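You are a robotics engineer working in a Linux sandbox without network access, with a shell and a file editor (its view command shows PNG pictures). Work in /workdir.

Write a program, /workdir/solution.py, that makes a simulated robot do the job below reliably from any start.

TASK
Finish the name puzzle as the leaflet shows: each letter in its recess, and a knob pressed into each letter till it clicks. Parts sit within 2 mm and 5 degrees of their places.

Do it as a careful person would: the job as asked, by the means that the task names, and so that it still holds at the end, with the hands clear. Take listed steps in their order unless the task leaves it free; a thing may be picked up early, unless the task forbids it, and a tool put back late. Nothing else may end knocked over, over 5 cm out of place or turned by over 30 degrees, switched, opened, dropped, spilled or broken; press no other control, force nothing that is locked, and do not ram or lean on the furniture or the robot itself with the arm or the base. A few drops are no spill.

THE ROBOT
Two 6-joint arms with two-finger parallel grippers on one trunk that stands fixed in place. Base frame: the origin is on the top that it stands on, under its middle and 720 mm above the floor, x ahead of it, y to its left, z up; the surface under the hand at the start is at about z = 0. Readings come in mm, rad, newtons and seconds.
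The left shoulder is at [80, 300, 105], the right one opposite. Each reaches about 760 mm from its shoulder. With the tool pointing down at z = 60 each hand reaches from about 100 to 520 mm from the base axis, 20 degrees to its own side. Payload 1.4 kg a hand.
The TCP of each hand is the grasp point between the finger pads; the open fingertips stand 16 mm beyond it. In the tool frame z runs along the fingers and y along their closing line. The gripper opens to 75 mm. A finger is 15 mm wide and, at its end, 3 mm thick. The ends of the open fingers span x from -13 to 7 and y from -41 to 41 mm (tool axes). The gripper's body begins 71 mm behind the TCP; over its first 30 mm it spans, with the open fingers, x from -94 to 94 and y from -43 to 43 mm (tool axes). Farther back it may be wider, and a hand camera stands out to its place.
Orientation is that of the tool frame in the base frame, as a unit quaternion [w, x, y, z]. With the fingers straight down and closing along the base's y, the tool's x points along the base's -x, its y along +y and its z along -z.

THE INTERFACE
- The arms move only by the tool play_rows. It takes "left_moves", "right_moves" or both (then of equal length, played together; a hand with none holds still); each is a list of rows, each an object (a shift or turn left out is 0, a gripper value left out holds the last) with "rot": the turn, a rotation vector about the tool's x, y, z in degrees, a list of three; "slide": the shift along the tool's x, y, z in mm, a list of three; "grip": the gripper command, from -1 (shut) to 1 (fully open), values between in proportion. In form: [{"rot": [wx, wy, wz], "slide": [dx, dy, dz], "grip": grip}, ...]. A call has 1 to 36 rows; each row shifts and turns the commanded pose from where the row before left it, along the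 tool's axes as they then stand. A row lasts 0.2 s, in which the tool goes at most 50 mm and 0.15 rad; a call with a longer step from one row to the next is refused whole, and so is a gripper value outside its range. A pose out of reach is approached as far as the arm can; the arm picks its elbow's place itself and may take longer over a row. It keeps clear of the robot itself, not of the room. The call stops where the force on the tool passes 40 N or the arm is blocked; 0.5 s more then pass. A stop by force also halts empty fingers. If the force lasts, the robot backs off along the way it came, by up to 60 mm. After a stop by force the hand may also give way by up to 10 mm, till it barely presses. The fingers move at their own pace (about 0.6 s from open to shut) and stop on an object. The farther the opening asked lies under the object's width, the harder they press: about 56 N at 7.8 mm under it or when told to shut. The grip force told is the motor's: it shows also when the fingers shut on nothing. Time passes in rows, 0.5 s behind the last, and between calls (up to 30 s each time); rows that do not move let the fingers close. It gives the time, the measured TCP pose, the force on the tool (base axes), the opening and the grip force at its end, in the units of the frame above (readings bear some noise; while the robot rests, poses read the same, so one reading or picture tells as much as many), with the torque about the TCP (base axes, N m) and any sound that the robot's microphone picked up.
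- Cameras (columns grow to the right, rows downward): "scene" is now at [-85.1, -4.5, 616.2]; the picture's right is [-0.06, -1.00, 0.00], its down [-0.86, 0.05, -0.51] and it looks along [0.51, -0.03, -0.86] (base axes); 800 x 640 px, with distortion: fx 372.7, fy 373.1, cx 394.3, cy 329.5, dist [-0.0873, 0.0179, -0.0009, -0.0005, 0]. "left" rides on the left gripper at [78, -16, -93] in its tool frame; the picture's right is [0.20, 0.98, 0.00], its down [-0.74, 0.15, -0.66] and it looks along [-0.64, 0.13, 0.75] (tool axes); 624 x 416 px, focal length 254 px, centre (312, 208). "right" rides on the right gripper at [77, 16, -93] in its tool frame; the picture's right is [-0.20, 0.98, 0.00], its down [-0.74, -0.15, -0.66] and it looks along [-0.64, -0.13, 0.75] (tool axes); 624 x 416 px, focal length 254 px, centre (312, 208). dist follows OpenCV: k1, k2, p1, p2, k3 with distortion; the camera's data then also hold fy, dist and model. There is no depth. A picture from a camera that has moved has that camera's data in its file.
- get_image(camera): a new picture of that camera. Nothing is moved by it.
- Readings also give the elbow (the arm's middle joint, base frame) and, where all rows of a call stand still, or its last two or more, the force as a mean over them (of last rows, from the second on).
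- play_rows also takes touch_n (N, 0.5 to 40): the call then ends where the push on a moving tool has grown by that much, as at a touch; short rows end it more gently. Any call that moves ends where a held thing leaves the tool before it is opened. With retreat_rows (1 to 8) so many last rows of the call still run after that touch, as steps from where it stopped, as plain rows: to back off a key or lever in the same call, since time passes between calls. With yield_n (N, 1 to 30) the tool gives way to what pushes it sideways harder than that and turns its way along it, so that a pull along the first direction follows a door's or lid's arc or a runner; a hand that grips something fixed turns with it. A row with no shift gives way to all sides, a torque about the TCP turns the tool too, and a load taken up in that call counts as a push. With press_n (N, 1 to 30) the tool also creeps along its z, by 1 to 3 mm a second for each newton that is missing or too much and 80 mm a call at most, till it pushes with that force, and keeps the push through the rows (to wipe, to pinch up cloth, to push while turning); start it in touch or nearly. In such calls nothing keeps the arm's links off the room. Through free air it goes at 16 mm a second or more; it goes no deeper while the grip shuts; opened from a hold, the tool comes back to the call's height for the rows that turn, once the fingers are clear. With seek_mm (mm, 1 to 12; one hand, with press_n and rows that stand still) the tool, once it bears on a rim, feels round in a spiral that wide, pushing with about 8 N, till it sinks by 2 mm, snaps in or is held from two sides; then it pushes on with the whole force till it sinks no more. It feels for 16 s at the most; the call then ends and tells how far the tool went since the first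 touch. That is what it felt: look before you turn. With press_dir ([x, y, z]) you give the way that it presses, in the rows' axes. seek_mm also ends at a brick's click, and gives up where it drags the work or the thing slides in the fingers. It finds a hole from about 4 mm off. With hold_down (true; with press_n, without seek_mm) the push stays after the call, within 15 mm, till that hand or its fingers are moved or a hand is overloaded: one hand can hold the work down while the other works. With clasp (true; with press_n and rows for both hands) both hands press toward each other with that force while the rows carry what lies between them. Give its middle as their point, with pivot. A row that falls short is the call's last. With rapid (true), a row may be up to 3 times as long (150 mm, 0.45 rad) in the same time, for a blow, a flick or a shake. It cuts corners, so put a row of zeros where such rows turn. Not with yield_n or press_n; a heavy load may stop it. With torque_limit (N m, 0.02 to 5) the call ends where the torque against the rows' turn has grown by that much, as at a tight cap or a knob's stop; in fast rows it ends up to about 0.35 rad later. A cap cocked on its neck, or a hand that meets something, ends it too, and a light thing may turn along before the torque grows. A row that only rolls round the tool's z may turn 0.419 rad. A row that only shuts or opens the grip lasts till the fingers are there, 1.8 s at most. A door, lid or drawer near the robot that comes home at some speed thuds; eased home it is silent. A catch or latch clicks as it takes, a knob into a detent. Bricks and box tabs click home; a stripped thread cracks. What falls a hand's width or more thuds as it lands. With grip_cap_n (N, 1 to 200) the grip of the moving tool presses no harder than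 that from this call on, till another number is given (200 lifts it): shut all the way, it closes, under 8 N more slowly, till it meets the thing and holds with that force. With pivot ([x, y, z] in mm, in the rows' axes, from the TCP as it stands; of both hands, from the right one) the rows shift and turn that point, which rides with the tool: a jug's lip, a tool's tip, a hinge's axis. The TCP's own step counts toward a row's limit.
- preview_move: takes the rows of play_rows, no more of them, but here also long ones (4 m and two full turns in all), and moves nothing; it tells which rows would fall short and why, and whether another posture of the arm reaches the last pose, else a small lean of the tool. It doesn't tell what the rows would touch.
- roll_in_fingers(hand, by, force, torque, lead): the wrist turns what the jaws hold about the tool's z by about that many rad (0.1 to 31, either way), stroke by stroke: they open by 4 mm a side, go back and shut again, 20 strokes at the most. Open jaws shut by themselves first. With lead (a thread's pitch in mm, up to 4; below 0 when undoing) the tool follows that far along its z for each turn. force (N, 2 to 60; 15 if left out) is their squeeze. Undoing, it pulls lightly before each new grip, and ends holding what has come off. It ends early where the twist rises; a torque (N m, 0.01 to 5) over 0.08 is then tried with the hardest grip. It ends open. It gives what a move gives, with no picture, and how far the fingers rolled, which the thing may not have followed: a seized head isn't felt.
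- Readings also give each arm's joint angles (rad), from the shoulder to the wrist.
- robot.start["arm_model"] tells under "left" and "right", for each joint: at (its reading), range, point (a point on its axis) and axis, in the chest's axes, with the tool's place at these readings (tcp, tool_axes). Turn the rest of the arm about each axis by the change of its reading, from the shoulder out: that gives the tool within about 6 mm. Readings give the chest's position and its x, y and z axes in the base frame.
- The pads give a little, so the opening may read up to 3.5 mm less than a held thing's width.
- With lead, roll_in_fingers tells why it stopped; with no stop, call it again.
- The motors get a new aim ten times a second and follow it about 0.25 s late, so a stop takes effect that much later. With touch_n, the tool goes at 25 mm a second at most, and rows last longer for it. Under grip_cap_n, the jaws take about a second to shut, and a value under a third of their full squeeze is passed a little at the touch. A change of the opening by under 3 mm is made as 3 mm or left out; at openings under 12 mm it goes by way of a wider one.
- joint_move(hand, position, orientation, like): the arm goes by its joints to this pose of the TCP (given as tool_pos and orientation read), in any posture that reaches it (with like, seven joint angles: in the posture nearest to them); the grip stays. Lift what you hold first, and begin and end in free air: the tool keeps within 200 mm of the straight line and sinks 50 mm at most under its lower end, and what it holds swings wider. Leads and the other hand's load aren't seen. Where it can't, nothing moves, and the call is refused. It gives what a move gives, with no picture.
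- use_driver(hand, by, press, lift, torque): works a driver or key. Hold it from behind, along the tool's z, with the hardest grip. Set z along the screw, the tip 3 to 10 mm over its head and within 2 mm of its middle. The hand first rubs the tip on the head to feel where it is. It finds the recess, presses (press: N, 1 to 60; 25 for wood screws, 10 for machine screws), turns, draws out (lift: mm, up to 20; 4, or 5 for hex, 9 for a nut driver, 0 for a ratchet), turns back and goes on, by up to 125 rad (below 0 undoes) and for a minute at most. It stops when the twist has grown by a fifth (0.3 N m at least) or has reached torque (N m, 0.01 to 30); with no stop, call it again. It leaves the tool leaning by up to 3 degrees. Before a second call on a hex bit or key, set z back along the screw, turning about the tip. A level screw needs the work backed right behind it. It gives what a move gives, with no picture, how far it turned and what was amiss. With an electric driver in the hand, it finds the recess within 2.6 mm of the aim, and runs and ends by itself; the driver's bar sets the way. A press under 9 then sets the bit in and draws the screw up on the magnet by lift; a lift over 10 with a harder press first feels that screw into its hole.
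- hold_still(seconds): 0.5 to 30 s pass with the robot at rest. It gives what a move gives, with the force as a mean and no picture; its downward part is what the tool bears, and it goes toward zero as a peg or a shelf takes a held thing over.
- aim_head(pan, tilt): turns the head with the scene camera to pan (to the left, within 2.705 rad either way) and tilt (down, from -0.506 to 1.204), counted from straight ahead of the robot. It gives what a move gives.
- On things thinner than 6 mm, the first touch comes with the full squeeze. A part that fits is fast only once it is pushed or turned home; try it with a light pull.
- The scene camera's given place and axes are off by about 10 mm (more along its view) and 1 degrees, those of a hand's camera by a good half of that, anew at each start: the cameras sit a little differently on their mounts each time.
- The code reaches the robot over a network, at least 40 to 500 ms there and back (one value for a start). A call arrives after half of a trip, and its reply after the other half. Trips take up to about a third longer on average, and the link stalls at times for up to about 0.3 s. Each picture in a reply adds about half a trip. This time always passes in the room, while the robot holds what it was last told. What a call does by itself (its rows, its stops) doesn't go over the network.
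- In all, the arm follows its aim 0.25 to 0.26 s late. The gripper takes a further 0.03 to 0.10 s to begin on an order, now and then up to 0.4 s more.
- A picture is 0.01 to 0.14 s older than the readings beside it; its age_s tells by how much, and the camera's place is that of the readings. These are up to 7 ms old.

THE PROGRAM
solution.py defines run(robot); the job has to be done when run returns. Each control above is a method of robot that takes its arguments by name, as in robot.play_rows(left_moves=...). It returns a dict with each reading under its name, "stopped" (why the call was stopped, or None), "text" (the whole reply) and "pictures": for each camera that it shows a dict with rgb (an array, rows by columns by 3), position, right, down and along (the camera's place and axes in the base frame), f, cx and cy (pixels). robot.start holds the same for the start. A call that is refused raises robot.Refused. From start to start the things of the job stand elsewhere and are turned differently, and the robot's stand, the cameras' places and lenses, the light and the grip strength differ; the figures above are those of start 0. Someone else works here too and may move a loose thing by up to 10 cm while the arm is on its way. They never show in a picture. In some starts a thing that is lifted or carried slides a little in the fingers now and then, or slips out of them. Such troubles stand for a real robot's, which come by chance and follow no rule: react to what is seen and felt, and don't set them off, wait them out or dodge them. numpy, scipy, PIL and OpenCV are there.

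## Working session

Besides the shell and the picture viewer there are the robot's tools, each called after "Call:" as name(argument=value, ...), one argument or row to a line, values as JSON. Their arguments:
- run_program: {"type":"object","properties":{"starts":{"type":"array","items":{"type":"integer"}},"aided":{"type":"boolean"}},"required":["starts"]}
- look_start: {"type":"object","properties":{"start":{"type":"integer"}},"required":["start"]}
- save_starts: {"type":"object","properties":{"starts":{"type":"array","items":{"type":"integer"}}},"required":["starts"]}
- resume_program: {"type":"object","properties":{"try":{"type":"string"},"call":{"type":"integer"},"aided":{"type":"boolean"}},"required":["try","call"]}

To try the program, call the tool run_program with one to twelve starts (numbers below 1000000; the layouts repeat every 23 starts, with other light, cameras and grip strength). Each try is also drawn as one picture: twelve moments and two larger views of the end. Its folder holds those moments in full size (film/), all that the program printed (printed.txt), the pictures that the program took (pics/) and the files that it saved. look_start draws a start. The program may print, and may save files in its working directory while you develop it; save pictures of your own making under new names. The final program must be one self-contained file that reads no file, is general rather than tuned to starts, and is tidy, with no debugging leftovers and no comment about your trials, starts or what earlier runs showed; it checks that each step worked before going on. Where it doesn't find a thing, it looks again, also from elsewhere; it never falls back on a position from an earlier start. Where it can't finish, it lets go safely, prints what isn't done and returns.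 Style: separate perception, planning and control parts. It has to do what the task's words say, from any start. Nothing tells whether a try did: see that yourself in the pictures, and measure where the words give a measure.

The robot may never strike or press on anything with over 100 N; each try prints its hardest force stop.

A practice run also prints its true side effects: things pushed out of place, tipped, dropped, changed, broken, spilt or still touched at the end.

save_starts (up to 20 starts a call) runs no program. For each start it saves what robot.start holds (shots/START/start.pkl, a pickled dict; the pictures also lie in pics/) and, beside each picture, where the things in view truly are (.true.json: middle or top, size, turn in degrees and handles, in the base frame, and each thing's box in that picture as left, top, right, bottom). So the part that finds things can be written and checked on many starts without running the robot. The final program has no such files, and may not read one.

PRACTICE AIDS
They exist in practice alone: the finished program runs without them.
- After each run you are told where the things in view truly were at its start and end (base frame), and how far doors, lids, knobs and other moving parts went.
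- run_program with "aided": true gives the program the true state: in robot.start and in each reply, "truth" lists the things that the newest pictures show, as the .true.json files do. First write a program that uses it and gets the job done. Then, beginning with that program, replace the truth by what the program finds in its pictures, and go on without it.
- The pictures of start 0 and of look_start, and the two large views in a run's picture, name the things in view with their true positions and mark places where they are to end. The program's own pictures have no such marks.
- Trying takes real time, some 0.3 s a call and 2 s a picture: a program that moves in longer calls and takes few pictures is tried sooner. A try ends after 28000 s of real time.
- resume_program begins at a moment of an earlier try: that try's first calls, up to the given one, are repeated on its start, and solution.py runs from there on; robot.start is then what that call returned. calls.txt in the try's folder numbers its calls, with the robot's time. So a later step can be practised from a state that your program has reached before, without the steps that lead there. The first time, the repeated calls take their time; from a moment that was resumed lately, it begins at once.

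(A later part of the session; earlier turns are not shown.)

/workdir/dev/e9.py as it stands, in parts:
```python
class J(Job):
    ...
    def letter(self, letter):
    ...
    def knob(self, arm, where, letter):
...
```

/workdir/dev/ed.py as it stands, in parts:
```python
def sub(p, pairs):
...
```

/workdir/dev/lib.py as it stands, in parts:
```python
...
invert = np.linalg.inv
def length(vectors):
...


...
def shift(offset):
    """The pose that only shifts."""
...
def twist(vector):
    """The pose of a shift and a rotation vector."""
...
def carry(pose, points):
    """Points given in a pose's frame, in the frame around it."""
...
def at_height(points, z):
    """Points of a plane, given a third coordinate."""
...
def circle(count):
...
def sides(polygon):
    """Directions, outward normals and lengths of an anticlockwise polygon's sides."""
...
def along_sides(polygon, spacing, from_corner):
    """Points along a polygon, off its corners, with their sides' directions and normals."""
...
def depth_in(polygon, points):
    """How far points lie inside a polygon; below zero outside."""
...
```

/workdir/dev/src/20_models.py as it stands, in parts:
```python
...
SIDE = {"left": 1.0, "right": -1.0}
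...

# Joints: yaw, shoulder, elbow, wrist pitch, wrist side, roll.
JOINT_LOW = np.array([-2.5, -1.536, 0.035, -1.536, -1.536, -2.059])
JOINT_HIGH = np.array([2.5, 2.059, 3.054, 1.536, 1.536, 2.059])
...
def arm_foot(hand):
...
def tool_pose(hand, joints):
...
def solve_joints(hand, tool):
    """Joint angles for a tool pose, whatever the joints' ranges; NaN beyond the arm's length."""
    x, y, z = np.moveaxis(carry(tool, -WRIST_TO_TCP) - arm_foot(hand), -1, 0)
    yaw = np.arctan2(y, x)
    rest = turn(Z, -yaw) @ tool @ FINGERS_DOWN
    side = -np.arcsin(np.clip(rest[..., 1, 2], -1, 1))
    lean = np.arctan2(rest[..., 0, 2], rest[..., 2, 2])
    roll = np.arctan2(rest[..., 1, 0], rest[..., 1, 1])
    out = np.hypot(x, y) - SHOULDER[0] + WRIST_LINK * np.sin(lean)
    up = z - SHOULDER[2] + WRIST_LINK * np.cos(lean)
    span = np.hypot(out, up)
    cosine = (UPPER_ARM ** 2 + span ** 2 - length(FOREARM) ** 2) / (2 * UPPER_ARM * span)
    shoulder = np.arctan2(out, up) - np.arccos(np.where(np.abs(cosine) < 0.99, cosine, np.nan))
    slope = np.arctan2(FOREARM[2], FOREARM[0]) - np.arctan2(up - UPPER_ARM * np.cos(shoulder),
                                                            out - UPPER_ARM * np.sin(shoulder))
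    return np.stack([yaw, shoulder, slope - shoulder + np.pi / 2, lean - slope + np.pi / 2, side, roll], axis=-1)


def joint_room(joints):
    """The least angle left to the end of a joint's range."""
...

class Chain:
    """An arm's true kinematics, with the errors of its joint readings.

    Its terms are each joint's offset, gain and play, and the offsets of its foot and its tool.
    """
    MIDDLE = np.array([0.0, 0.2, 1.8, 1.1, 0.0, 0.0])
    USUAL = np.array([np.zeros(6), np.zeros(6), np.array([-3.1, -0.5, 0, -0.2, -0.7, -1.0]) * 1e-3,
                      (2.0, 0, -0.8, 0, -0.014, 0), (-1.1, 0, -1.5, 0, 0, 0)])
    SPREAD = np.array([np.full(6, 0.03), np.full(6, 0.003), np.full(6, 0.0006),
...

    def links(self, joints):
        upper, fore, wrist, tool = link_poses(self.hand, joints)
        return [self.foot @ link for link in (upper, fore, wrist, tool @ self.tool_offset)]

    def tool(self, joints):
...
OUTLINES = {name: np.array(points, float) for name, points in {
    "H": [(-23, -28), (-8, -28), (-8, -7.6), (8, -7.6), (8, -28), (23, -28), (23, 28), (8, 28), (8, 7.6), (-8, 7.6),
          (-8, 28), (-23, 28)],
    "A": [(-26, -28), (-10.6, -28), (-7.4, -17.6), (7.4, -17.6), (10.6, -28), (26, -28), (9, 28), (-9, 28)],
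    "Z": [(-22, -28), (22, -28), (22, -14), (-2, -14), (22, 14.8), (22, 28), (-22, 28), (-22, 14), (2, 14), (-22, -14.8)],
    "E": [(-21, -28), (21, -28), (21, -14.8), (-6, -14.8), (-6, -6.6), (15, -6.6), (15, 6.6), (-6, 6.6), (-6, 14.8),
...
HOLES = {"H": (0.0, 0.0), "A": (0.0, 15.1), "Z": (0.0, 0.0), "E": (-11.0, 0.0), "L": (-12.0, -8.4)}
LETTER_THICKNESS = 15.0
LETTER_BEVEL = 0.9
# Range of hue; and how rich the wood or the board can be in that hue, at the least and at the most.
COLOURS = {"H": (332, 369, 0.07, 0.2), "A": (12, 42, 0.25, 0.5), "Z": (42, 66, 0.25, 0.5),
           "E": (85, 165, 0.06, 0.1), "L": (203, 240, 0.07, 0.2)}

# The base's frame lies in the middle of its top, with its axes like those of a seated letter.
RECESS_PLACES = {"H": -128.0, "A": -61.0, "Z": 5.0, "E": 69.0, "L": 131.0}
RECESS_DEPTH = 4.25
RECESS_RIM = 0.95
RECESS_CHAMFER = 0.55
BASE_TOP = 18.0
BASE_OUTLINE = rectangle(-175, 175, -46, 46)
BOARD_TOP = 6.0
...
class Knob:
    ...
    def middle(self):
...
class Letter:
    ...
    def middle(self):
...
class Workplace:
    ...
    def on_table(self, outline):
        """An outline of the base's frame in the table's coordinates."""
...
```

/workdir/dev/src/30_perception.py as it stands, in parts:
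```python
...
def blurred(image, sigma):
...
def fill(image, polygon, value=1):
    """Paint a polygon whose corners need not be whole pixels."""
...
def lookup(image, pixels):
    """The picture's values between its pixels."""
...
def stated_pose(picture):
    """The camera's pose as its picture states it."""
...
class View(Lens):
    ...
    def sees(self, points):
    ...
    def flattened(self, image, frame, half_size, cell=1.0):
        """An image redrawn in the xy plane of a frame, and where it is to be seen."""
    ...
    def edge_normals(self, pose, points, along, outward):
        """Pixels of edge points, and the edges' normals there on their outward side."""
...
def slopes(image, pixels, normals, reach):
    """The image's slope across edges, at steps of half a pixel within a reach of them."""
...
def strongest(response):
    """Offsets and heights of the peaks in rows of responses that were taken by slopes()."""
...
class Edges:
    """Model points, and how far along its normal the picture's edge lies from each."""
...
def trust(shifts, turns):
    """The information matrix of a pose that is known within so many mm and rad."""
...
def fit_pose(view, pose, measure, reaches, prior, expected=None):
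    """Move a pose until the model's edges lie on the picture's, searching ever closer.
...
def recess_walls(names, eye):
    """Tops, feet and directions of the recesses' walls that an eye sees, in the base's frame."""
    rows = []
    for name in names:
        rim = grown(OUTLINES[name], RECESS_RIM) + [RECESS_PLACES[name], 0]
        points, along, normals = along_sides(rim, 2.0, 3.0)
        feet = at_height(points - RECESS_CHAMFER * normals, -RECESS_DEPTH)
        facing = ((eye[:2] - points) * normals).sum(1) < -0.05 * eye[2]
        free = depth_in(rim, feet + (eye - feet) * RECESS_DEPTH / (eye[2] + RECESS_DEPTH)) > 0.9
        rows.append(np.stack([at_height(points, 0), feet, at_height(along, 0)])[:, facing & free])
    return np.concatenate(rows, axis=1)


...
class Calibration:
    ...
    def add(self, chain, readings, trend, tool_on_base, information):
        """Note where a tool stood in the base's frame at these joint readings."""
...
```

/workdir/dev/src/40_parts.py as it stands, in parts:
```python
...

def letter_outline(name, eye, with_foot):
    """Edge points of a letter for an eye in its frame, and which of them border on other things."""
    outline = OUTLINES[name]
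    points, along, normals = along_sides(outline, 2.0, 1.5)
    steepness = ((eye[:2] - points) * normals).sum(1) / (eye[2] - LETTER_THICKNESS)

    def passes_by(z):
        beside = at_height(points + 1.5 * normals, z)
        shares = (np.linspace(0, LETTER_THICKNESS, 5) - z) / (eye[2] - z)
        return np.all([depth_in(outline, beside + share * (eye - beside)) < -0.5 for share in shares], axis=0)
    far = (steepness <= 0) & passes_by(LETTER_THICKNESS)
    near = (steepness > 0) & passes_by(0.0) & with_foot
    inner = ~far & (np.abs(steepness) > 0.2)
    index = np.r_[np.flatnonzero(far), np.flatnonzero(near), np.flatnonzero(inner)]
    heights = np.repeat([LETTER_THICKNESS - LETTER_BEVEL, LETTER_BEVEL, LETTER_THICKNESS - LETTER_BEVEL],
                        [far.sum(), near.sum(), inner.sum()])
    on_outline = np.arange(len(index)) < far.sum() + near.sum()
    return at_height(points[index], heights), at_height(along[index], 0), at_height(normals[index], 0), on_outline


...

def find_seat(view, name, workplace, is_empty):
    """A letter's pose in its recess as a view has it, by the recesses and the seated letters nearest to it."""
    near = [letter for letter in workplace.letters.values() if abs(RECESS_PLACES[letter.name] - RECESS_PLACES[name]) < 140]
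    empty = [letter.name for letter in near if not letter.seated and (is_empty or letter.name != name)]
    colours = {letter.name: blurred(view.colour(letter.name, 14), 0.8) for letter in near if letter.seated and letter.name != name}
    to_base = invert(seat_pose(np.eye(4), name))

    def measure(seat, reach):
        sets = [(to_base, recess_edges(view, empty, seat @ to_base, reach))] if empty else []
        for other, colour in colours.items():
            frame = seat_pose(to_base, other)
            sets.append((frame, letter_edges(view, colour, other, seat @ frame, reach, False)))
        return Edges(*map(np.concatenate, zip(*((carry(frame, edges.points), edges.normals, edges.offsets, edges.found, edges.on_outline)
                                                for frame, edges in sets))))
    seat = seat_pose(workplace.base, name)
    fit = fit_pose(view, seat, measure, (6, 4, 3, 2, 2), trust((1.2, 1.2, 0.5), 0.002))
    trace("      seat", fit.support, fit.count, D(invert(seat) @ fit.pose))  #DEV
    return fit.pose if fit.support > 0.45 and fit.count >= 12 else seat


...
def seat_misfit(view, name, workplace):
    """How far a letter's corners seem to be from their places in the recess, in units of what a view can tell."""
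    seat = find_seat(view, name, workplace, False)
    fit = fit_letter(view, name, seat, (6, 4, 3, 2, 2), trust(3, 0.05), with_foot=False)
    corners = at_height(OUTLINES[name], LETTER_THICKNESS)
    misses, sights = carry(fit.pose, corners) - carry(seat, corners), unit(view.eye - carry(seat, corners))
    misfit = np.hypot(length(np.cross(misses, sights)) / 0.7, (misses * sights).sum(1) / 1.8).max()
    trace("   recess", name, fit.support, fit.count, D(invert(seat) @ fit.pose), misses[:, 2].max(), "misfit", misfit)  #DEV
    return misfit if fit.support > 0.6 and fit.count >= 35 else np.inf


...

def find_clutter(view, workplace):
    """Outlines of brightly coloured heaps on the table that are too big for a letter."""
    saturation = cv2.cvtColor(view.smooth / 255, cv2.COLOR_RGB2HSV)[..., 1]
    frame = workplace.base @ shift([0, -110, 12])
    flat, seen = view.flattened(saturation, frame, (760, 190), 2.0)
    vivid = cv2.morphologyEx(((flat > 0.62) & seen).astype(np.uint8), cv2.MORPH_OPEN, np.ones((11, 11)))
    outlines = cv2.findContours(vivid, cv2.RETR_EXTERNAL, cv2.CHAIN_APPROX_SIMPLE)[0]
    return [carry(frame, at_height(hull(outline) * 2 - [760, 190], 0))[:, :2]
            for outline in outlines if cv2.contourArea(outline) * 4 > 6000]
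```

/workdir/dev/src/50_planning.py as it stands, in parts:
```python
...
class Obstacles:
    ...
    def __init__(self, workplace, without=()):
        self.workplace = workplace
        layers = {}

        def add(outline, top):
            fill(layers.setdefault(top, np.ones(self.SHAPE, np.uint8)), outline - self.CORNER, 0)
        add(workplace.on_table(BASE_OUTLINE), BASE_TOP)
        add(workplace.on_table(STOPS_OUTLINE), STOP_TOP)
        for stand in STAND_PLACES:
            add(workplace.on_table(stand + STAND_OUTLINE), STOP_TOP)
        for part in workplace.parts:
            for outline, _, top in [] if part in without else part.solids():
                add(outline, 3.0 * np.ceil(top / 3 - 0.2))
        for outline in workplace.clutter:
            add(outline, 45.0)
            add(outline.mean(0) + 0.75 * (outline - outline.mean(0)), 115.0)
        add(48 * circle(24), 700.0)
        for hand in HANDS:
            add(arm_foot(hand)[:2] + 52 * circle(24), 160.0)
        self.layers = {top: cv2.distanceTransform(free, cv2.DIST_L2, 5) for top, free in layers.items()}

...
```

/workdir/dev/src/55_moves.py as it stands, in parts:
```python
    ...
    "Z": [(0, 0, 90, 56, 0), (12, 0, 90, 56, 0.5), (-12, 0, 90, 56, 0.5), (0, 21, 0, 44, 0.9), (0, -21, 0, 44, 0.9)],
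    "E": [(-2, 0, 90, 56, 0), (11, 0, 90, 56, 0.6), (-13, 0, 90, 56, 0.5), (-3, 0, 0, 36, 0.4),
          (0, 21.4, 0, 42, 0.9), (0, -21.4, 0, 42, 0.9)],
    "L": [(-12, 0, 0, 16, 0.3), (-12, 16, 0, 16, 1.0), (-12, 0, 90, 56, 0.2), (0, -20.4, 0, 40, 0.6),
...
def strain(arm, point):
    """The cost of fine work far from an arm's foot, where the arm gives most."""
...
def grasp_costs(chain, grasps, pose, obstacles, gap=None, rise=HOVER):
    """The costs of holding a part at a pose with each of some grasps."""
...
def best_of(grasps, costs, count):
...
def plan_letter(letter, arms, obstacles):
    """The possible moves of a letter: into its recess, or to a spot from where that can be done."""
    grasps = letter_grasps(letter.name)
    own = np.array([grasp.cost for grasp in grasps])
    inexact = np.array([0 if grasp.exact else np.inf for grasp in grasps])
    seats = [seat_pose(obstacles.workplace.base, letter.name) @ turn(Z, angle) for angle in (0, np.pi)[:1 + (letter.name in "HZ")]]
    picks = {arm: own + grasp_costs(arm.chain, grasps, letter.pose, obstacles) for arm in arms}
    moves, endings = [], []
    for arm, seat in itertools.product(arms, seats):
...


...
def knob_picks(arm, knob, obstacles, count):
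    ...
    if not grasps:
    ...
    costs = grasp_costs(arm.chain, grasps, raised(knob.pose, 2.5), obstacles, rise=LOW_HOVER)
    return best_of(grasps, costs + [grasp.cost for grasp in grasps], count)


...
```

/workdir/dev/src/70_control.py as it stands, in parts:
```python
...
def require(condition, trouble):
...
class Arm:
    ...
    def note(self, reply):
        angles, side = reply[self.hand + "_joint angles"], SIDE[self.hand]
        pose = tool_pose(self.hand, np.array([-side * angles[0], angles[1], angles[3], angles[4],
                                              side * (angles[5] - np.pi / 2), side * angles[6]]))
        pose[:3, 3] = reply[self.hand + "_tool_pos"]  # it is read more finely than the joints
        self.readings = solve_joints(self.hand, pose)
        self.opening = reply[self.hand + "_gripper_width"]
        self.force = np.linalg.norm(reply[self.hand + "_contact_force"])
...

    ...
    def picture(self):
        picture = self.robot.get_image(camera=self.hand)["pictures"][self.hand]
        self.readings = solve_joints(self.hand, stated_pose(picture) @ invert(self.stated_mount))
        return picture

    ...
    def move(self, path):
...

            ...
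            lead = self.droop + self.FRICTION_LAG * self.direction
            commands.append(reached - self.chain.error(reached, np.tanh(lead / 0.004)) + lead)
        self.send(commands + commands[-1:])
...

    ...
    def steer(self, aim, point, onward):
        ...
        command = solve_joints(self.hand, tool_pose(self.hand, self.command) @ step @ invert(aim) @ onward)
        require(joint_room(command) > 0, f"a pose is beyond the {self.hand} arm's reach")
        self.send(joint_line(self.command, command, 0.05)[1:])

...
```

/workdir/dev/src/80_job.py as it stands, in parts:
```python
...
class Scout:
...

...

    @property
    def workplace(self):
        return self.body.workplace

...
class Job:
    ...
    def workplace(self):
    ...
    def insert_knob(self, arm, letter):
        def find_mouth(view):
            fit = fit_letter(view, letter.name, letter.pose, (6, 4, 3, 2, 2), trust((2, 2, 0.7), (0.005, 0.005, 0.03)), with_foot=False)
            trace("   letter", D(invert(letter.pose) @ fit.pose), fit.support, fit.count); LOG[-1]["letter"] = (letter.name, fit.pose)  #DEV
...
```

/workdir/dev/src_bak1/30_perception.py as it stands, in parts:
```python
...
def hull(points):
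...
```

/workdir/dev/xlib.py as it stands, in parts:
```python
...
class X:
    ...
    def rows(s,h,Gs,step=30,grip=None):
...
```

View /workdir/dev/m1.png

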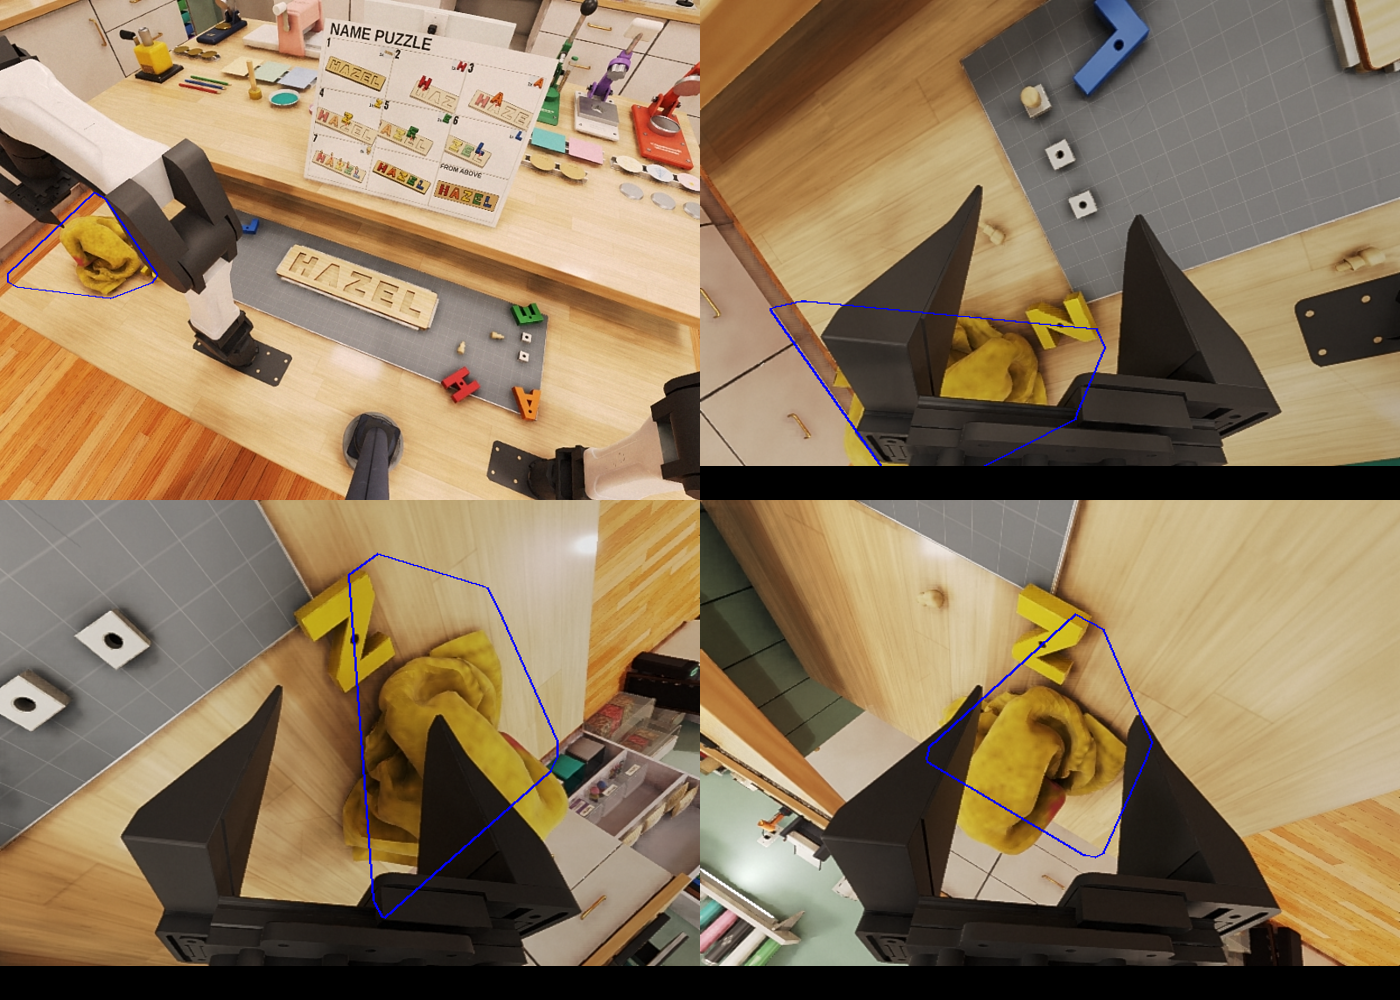

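```bash
cd /workdir/dev; cp -r src src_bak3; cat > n11.py <<'EOF'
from ed import sub
sub('20_models.py',[
("JOINT_LOW = np.array([-2.5, -1.536, 0.035,","JOINT_LOW = np.array([-2.5, -1.536, 0.6,"),
("# Joints: yaw, shoulder, elbow, wrist pitch, wrist side, roll.","# Joints: yaw, shoulder, elbow, wrist pitch, wrist side, roll.  The elbow is never let come near straight."),
("np.where(np.abs(cosine) < 0.99, cosine, np.nan)","np.where(np.abs(cosine) < 1, cosine, np.nan)"),
(("class Chain:","    def links(self"),'''def gravity_moments(joints):
    """The moments in N m with which the arm's own weight turns its joints."""
    _, shoulder, elbow, pitch, side, _ = np.moveaxis(joints, -1, 0)
    lean = shoulder + elbow + pitch - np.pi
    at_wrist = -1.35 * np.sin(lean)
    at_elbow = 5.4 * np.sin(shoulder + elbow - 0.275) + at_wrist
    return np.stack([0 * side, 8.8 * np.sin(shoulder) + at_elbow, at_elbow, at_wrist,
                     -0.48 * np.sin(side) * np.cos(lean), 0 * side], axis=-1)


class Chain:
    """An arm's true kinematics, with the errors of its joint readings.

    Its terms are each joint's offset, gain, play and give under the arm's weight, and the offsets of its foot and its tool.
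    """
    MIDDLE = np.array([0.0, 0.2, 1.8, 1.1, 0.0, 0.0])
    USUAL = np.array([np.zeros(6), np.zeros(6), (-2.9, -0.7, -0.5, -0.6, -0.4, -0.9), (0, 0.75, 1.15, 4.6, 0, 0),
                      (2000, 0, -2300, 0, -13.3, 0), (-1000, 0, -1400, 0, -1.7, 0)]) * 1e-3
    SPREAD = np.array([np.full(6, 30), np.full(6, 3), np.full(6, 0.6), (0, 0.2, 0.3, 1.5, 1.5, 0),
                       (7000, 7000, 1000, 6, 6, 1), (600, 600, 700, 3, 3, 3)]) * 1e-3
    WRIST_SLACK = np.array([0, 0, 0, 2.0, 4.4, 0]) * 1e-3

    def __init__(self, hand):
        self.hand = hand
        self.set_terms(self.USUAL)

    def set_terms(self, terms):
        self.offset, self.gain, self.play, self.give = terms[:4]
        self.foot = shift(arm_foot(self.hand)) @ twist(terms[4]) @ shift(-arm_foot(self.hand))
        self.tool_offset = twist(terms[5])

    def error(self, readings, trend):
        """What to add to joint readings; trend is the way that each joint last moved."""
        moments = gravity_moments(readings + self.offset)
        return (self.offset + self.gain * (readings - self.MIDDLE) + self.play * trend
                + self.give * (moments - gravity_moments(self.MIDDLE)) + self.WRIST_SLACK * np.tanh(moments / 0.15))

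'''),
("LETTER_BEVEL = 0.9\n","LETTER_BEVEL = 0.9\nHOLE_RADIUS = 2.8\n"),
("\n# The base's frame lies in the middle",'''# Weights of red, green and blue whose sum falls off from a letter to wood, board and shade alike.
TINTS = {"H": (1, -1, 0), "A": (1, -0.7, -0.3), "Z": (0.3, 0.7, -1), "E": (-0.8, 1, -0.2), "L": (-1, 0, 1)}

# The base's frame lies in the middle'''),
("RECESS_CHAMFER = 0.55\n","RECESS_CHAMFER = 0.55\nSHADE_DEPTH = 1.3  # a wall's dark band shows this much below the wall itself\n"),
])
sub('30_perception.py',[
("""        rows.append(np.stack([at_height(points, 0), feet, at_height(along, 0)])[:, facing & free])""",
"""        rows.append(np.stack([at_height(points, -SHADE_DEPTH), feet - SHADE_DEPTH * Z, at_height(along, 0)])[:, facing & free])"""),
])
sub('40_parts.py',[
(("def letter_outline(","def find_seat("),'''def letter_outline(name, eye):
    """Edge points of a letter's top for an eye in its frame, and which of them border on something else than its sides."""
    outline = OUTLINES[name]
    points, along, normals = along_sides(outline, 2.0, 1.5)
    steepness = ((eye[:2] - points) * normals).sum(1) / (eye[2] - LETTER_THICKNESS)
    beside = at_height(points + 1.5 * normals, LETTER_THICKNESS)
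    past = [beside + (beside - eye) * depth / (eye[2] - LETTER_THICKNESS) for depth in np.linspace(0, LETTER_THICKNESS, 5)]
    free = (steepness <= 0) & np.all([depth_in(outline, points) < -0.5 for points in past], axis=0)
    keep, ring = free | (np.abs(steepness) > 0.2), circle(12)
    points = np.r_[at_height(points[keep], LETTER_THICKNESS - LETTER_BEVEL),
                   at_height(HOLES[name] + HOLE_RADIUS * ring, LETTER_THICKNESS - 0.3)]
    return (points, at_height(np.r_[along[keep], ring[:, ::-1] * [-1, 1]], 0), at_height(np.r_[normals[keep], -ring], 0),
            np.r_[free[keep], np.ones(len(ring), bool)])


def letter_edges(view, colour, name, pose, reach):
    """Look for the border of a letter's colour and, once close, for the edges between its top and its sides."""
    points, along, outward, on_outline = letter_outline(name, carry(invert(pose), view.eye))
    keep = view.sees(carry(pose, points)) & (on_outline | (reach < 4))
    pixels, normals = view.edge_normals(pose, points[keep], along[keep], outward[keep])
    across = slopes(view.smooth, pixels, normals, reach)
    offsets, peaks = strongest(np.maximum(-across @ TINTS[name], 0) + 0.5 * length(across) * ~on_outline[keep, None])
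    found = (peaks > 2.5) & (lookup(colour, pixels + (offsets[:, None] - 2.5) * normals) > 0.15)
    return Edges(points[keep], normals, offsets, found, on_outline[keep])


def fit_letter(view, name, pose, reaches, prior):
    colour = blurred(view.colour(name, 14), 0.8)
    return fit_pose(view, pose, lambda pose, reach: letter_edges(view, colour, name, pose, reach), reaches, prior)


'''),
("letter_edges(view, colour, other, seat @ frame, reach, False)","letter_edges(view, colour, other, seat @ frame, reach)"),
("trust(3, 0.05), with_foot=False)","trust(3, 0.05))"),
(("def find_clutter(",None),'''def find_clutter(view, workplace):
    """Outlines of the heaps of cloth on the table; they have the Z's colour, but are too big for it."""
    frame = workplace.base @ shift([0, -110, BOARD_TOP - BASE_TOP])
    flat, seen = view.flattened(view.colour("Z", 4), frame, (760, 190), 2.0)
    cloth = cv2.morphologyEx(((flat > 0.3) & seen).astype(np.uint8), cv2.MORPH_CLOSE, np.ones((5, 5)))
    outlines = cv2.findContours(cv2.morphologyEx(cloth, cv2.MORPH_OPEN, np.ones((19, 19))), cv2.RETR_EXTERNAL, cv2.CHAIN_APPROX_SIMPLE)[0]
    return [carry(frame, at_height(hull(outline) * 2 - [760, 190], 0))[:, :2]
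            for outline in outlines if cv2.contourArea(outline) * 4 > 5000]


'''),
])
sub('50_planning.py',[
("""        add(workplace.on_table(BASE_OUTLINE), BASE_TOP)
""","""        for outline in workplace.clutter:
            add(outline, 28.0)
            add(outline.mean(0) + 0.75 * (outline - outline.mean(0)), 75.0)
        for free, part in itertools.product(layers.values(), workplace.parts):  # cloth gives way where a part is to be taken
            fill(free, part.middle[:2] + 52 * circle(24) - self.CORNER)
        add(workplace.on_table(BASE_OUTLINE), BASE_TOP)
"""),
("""        for outline in workplace.clutter:
            add(outline, 45.0)
            add(outline.mean(0) + 0.75 * (outline - outline.mean(0)), 115.0)
""",""),
])
sub('55_moves.py',[
("""(-13, 0, 90, 56, 0.5), (-3, 0, 0, 36, 0.4),
          (0, 21.4""","""(-13, 0, 90, 56, 0.5), (0, 21.4"""),
("    picks = {arm: own + grasp_costs(arm.chain, grasps, letter.pose, obstacles) for arm in arms}",
 "    picks = {arm: own + grasp_costs(arm.chain, grasps, letter.pose, obstacles) + strain(arm, letter.middle) / 2 for arm in arms}"),
("    return best_of(grasps, costs + [grasp.cost for grasp in grasps], count)","    return best_of(grasps, costs + [grasp.cost for grasp in grasps] + strain(arm, knob.middle) / 2, count)"),
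])
sub('70_control.py',[
(("        angles, side = reply","        self.opening ="),'''        angles, side = reply[self.hand + "_joint angles"], SIDE[self.hand]
        self.readings = np.array([-side * angles[0], angles[1], angles[3], angles[4], side * (angles[5] - np.pi / 2), side * angles[6]])
        pose = tool_pose(self.hand, self.readings)
        pose[:3, 3] = reply[self.hand + "_tool_pos"]
        self.refine_readings(pose)
'''),
("""    @property
    def trend(self):""",'''    def refine_readings(self, pose):
        """Poses are read more finely than joint angles."""
        joints = solve_joints(self.hand, pose)
        if np.all(np.abs(joints - self.readings) < 0.1):
            self.readings = joints

    @property
    def trend(self):'''),
("        self.readings = solve_joints(self.hand, stated_pose(picture) @ invert(self.stated_mount))","        self.refine_readings(stated_pose(picture) @ invert(self.stated_mount))"),
("self.chain.error(reached, np.tanh(lead / 0.004))","self.chain.error(reached - self.chain.offset, np.tanh(lead / 0.004))"),
("""        require(joint_room(command) > 0, f""","""        require(joint_room(command) > -0.02, f"""),
])
sub('80_job.py',[
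(", trust((2, 2, 0.7), (0.005, 0.005, 0.03)), with_foot=False)",", trust((2, 2, 0.7), (0.005, 0.005, 0.03)))"),
("[63:]","[75:]"),
])
EOF
python n11.py; ./build.sh; cat c14.py c10.py | head -70
```

```text
2502 solution.py
from ov import *
import glob
ts=[]
for f in sorted(glob.glob('/workdir/runs/01[0126]*/log.pkl')):
    G=pickle.load(open(f,'rb')); l=[l for l in G['views'] if not l['hand']][-1]; v=mkview(l)
    W=Workplace(find_base_roughly(v)); im=Image.fromarray(l['picture']['rgb']); d=ImageDraw.Draw(im)
    for o in find_clutter(v,W): d.polygon([tuple(p) for p in v.pixels(at_height(o,30))],outline=(0,0,255),width=3)
    d.text((5,205),f[14:26],fill=(0,0,255)); ts.append(im.crop((0,200,800,640)).resize((480,264)))
sheet(ts,3)
# detection of letters in all views: hits, misses, false ones
from ov import *
from c5 import runs
P=pickle.load(open('letterposes.pkl','rb')); R=dict(runs); R['021_start0']=57
part=int(sys.argv[1]); ts=[]; hit=miss=false=0; sup=[]
for r,n in list(R.items())[part::2]:
    G=load(r); W=Workplace(G['base'])
    for i,l in enumerate(G['views'][:n]):
        if not l['hand'] or (i<len(G['views'][:n])-13 and r!='021_start0'): continue
        v=mkview(l)
        for name,pose in P[r].items():
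            if r=='021_start0' and i>11 and name!='L': continue
            pts=carry(pose,Letter(name).shell); vis=v.sees(pts).mean()*(carry(invert(v.pose),pts)[:,2].min()>20); d=length((v.eye-place(pose))[:2])
            f=find_letter(v,name,W,at_height(v.eye,0),270)
            ok=f and length(place(f.pose)-place(pose))<16
            if ok:
                da=(heading(f.pose)-heading(pose)+np.pi/2*(1 if name in 'HZ' else 2))%(np.pi*(1 if name in 'HZ' else 2))-np.pi/2*(1 if name in 'HZ' else 2)
                hit+=1; sup.append(f.support)
                if abs(da)>0.12: print('turned',r,i,name,da/DEG,f.support,f.count)
            elif f: false+=1; print('false',r,i,name,place(f.pose),place(pose),round(f.support,2),f.count); ts.append(draw(v,place(f.pose),50,2.4,f'false {r} {i} {name}',edges=False))
            elif vis>0.9 and d<230: miss+=1; print('miss',r,i,name,round(d)); ts.append(draw(v,place(pose),50,2.4,f'miss {r} {i} {name}',edges=False))
print(hit,miss,false,np.percentile(sup,[5,25,50]))
pickle.dump(ts,open(f'ts{part}.pkl','wb'))
```

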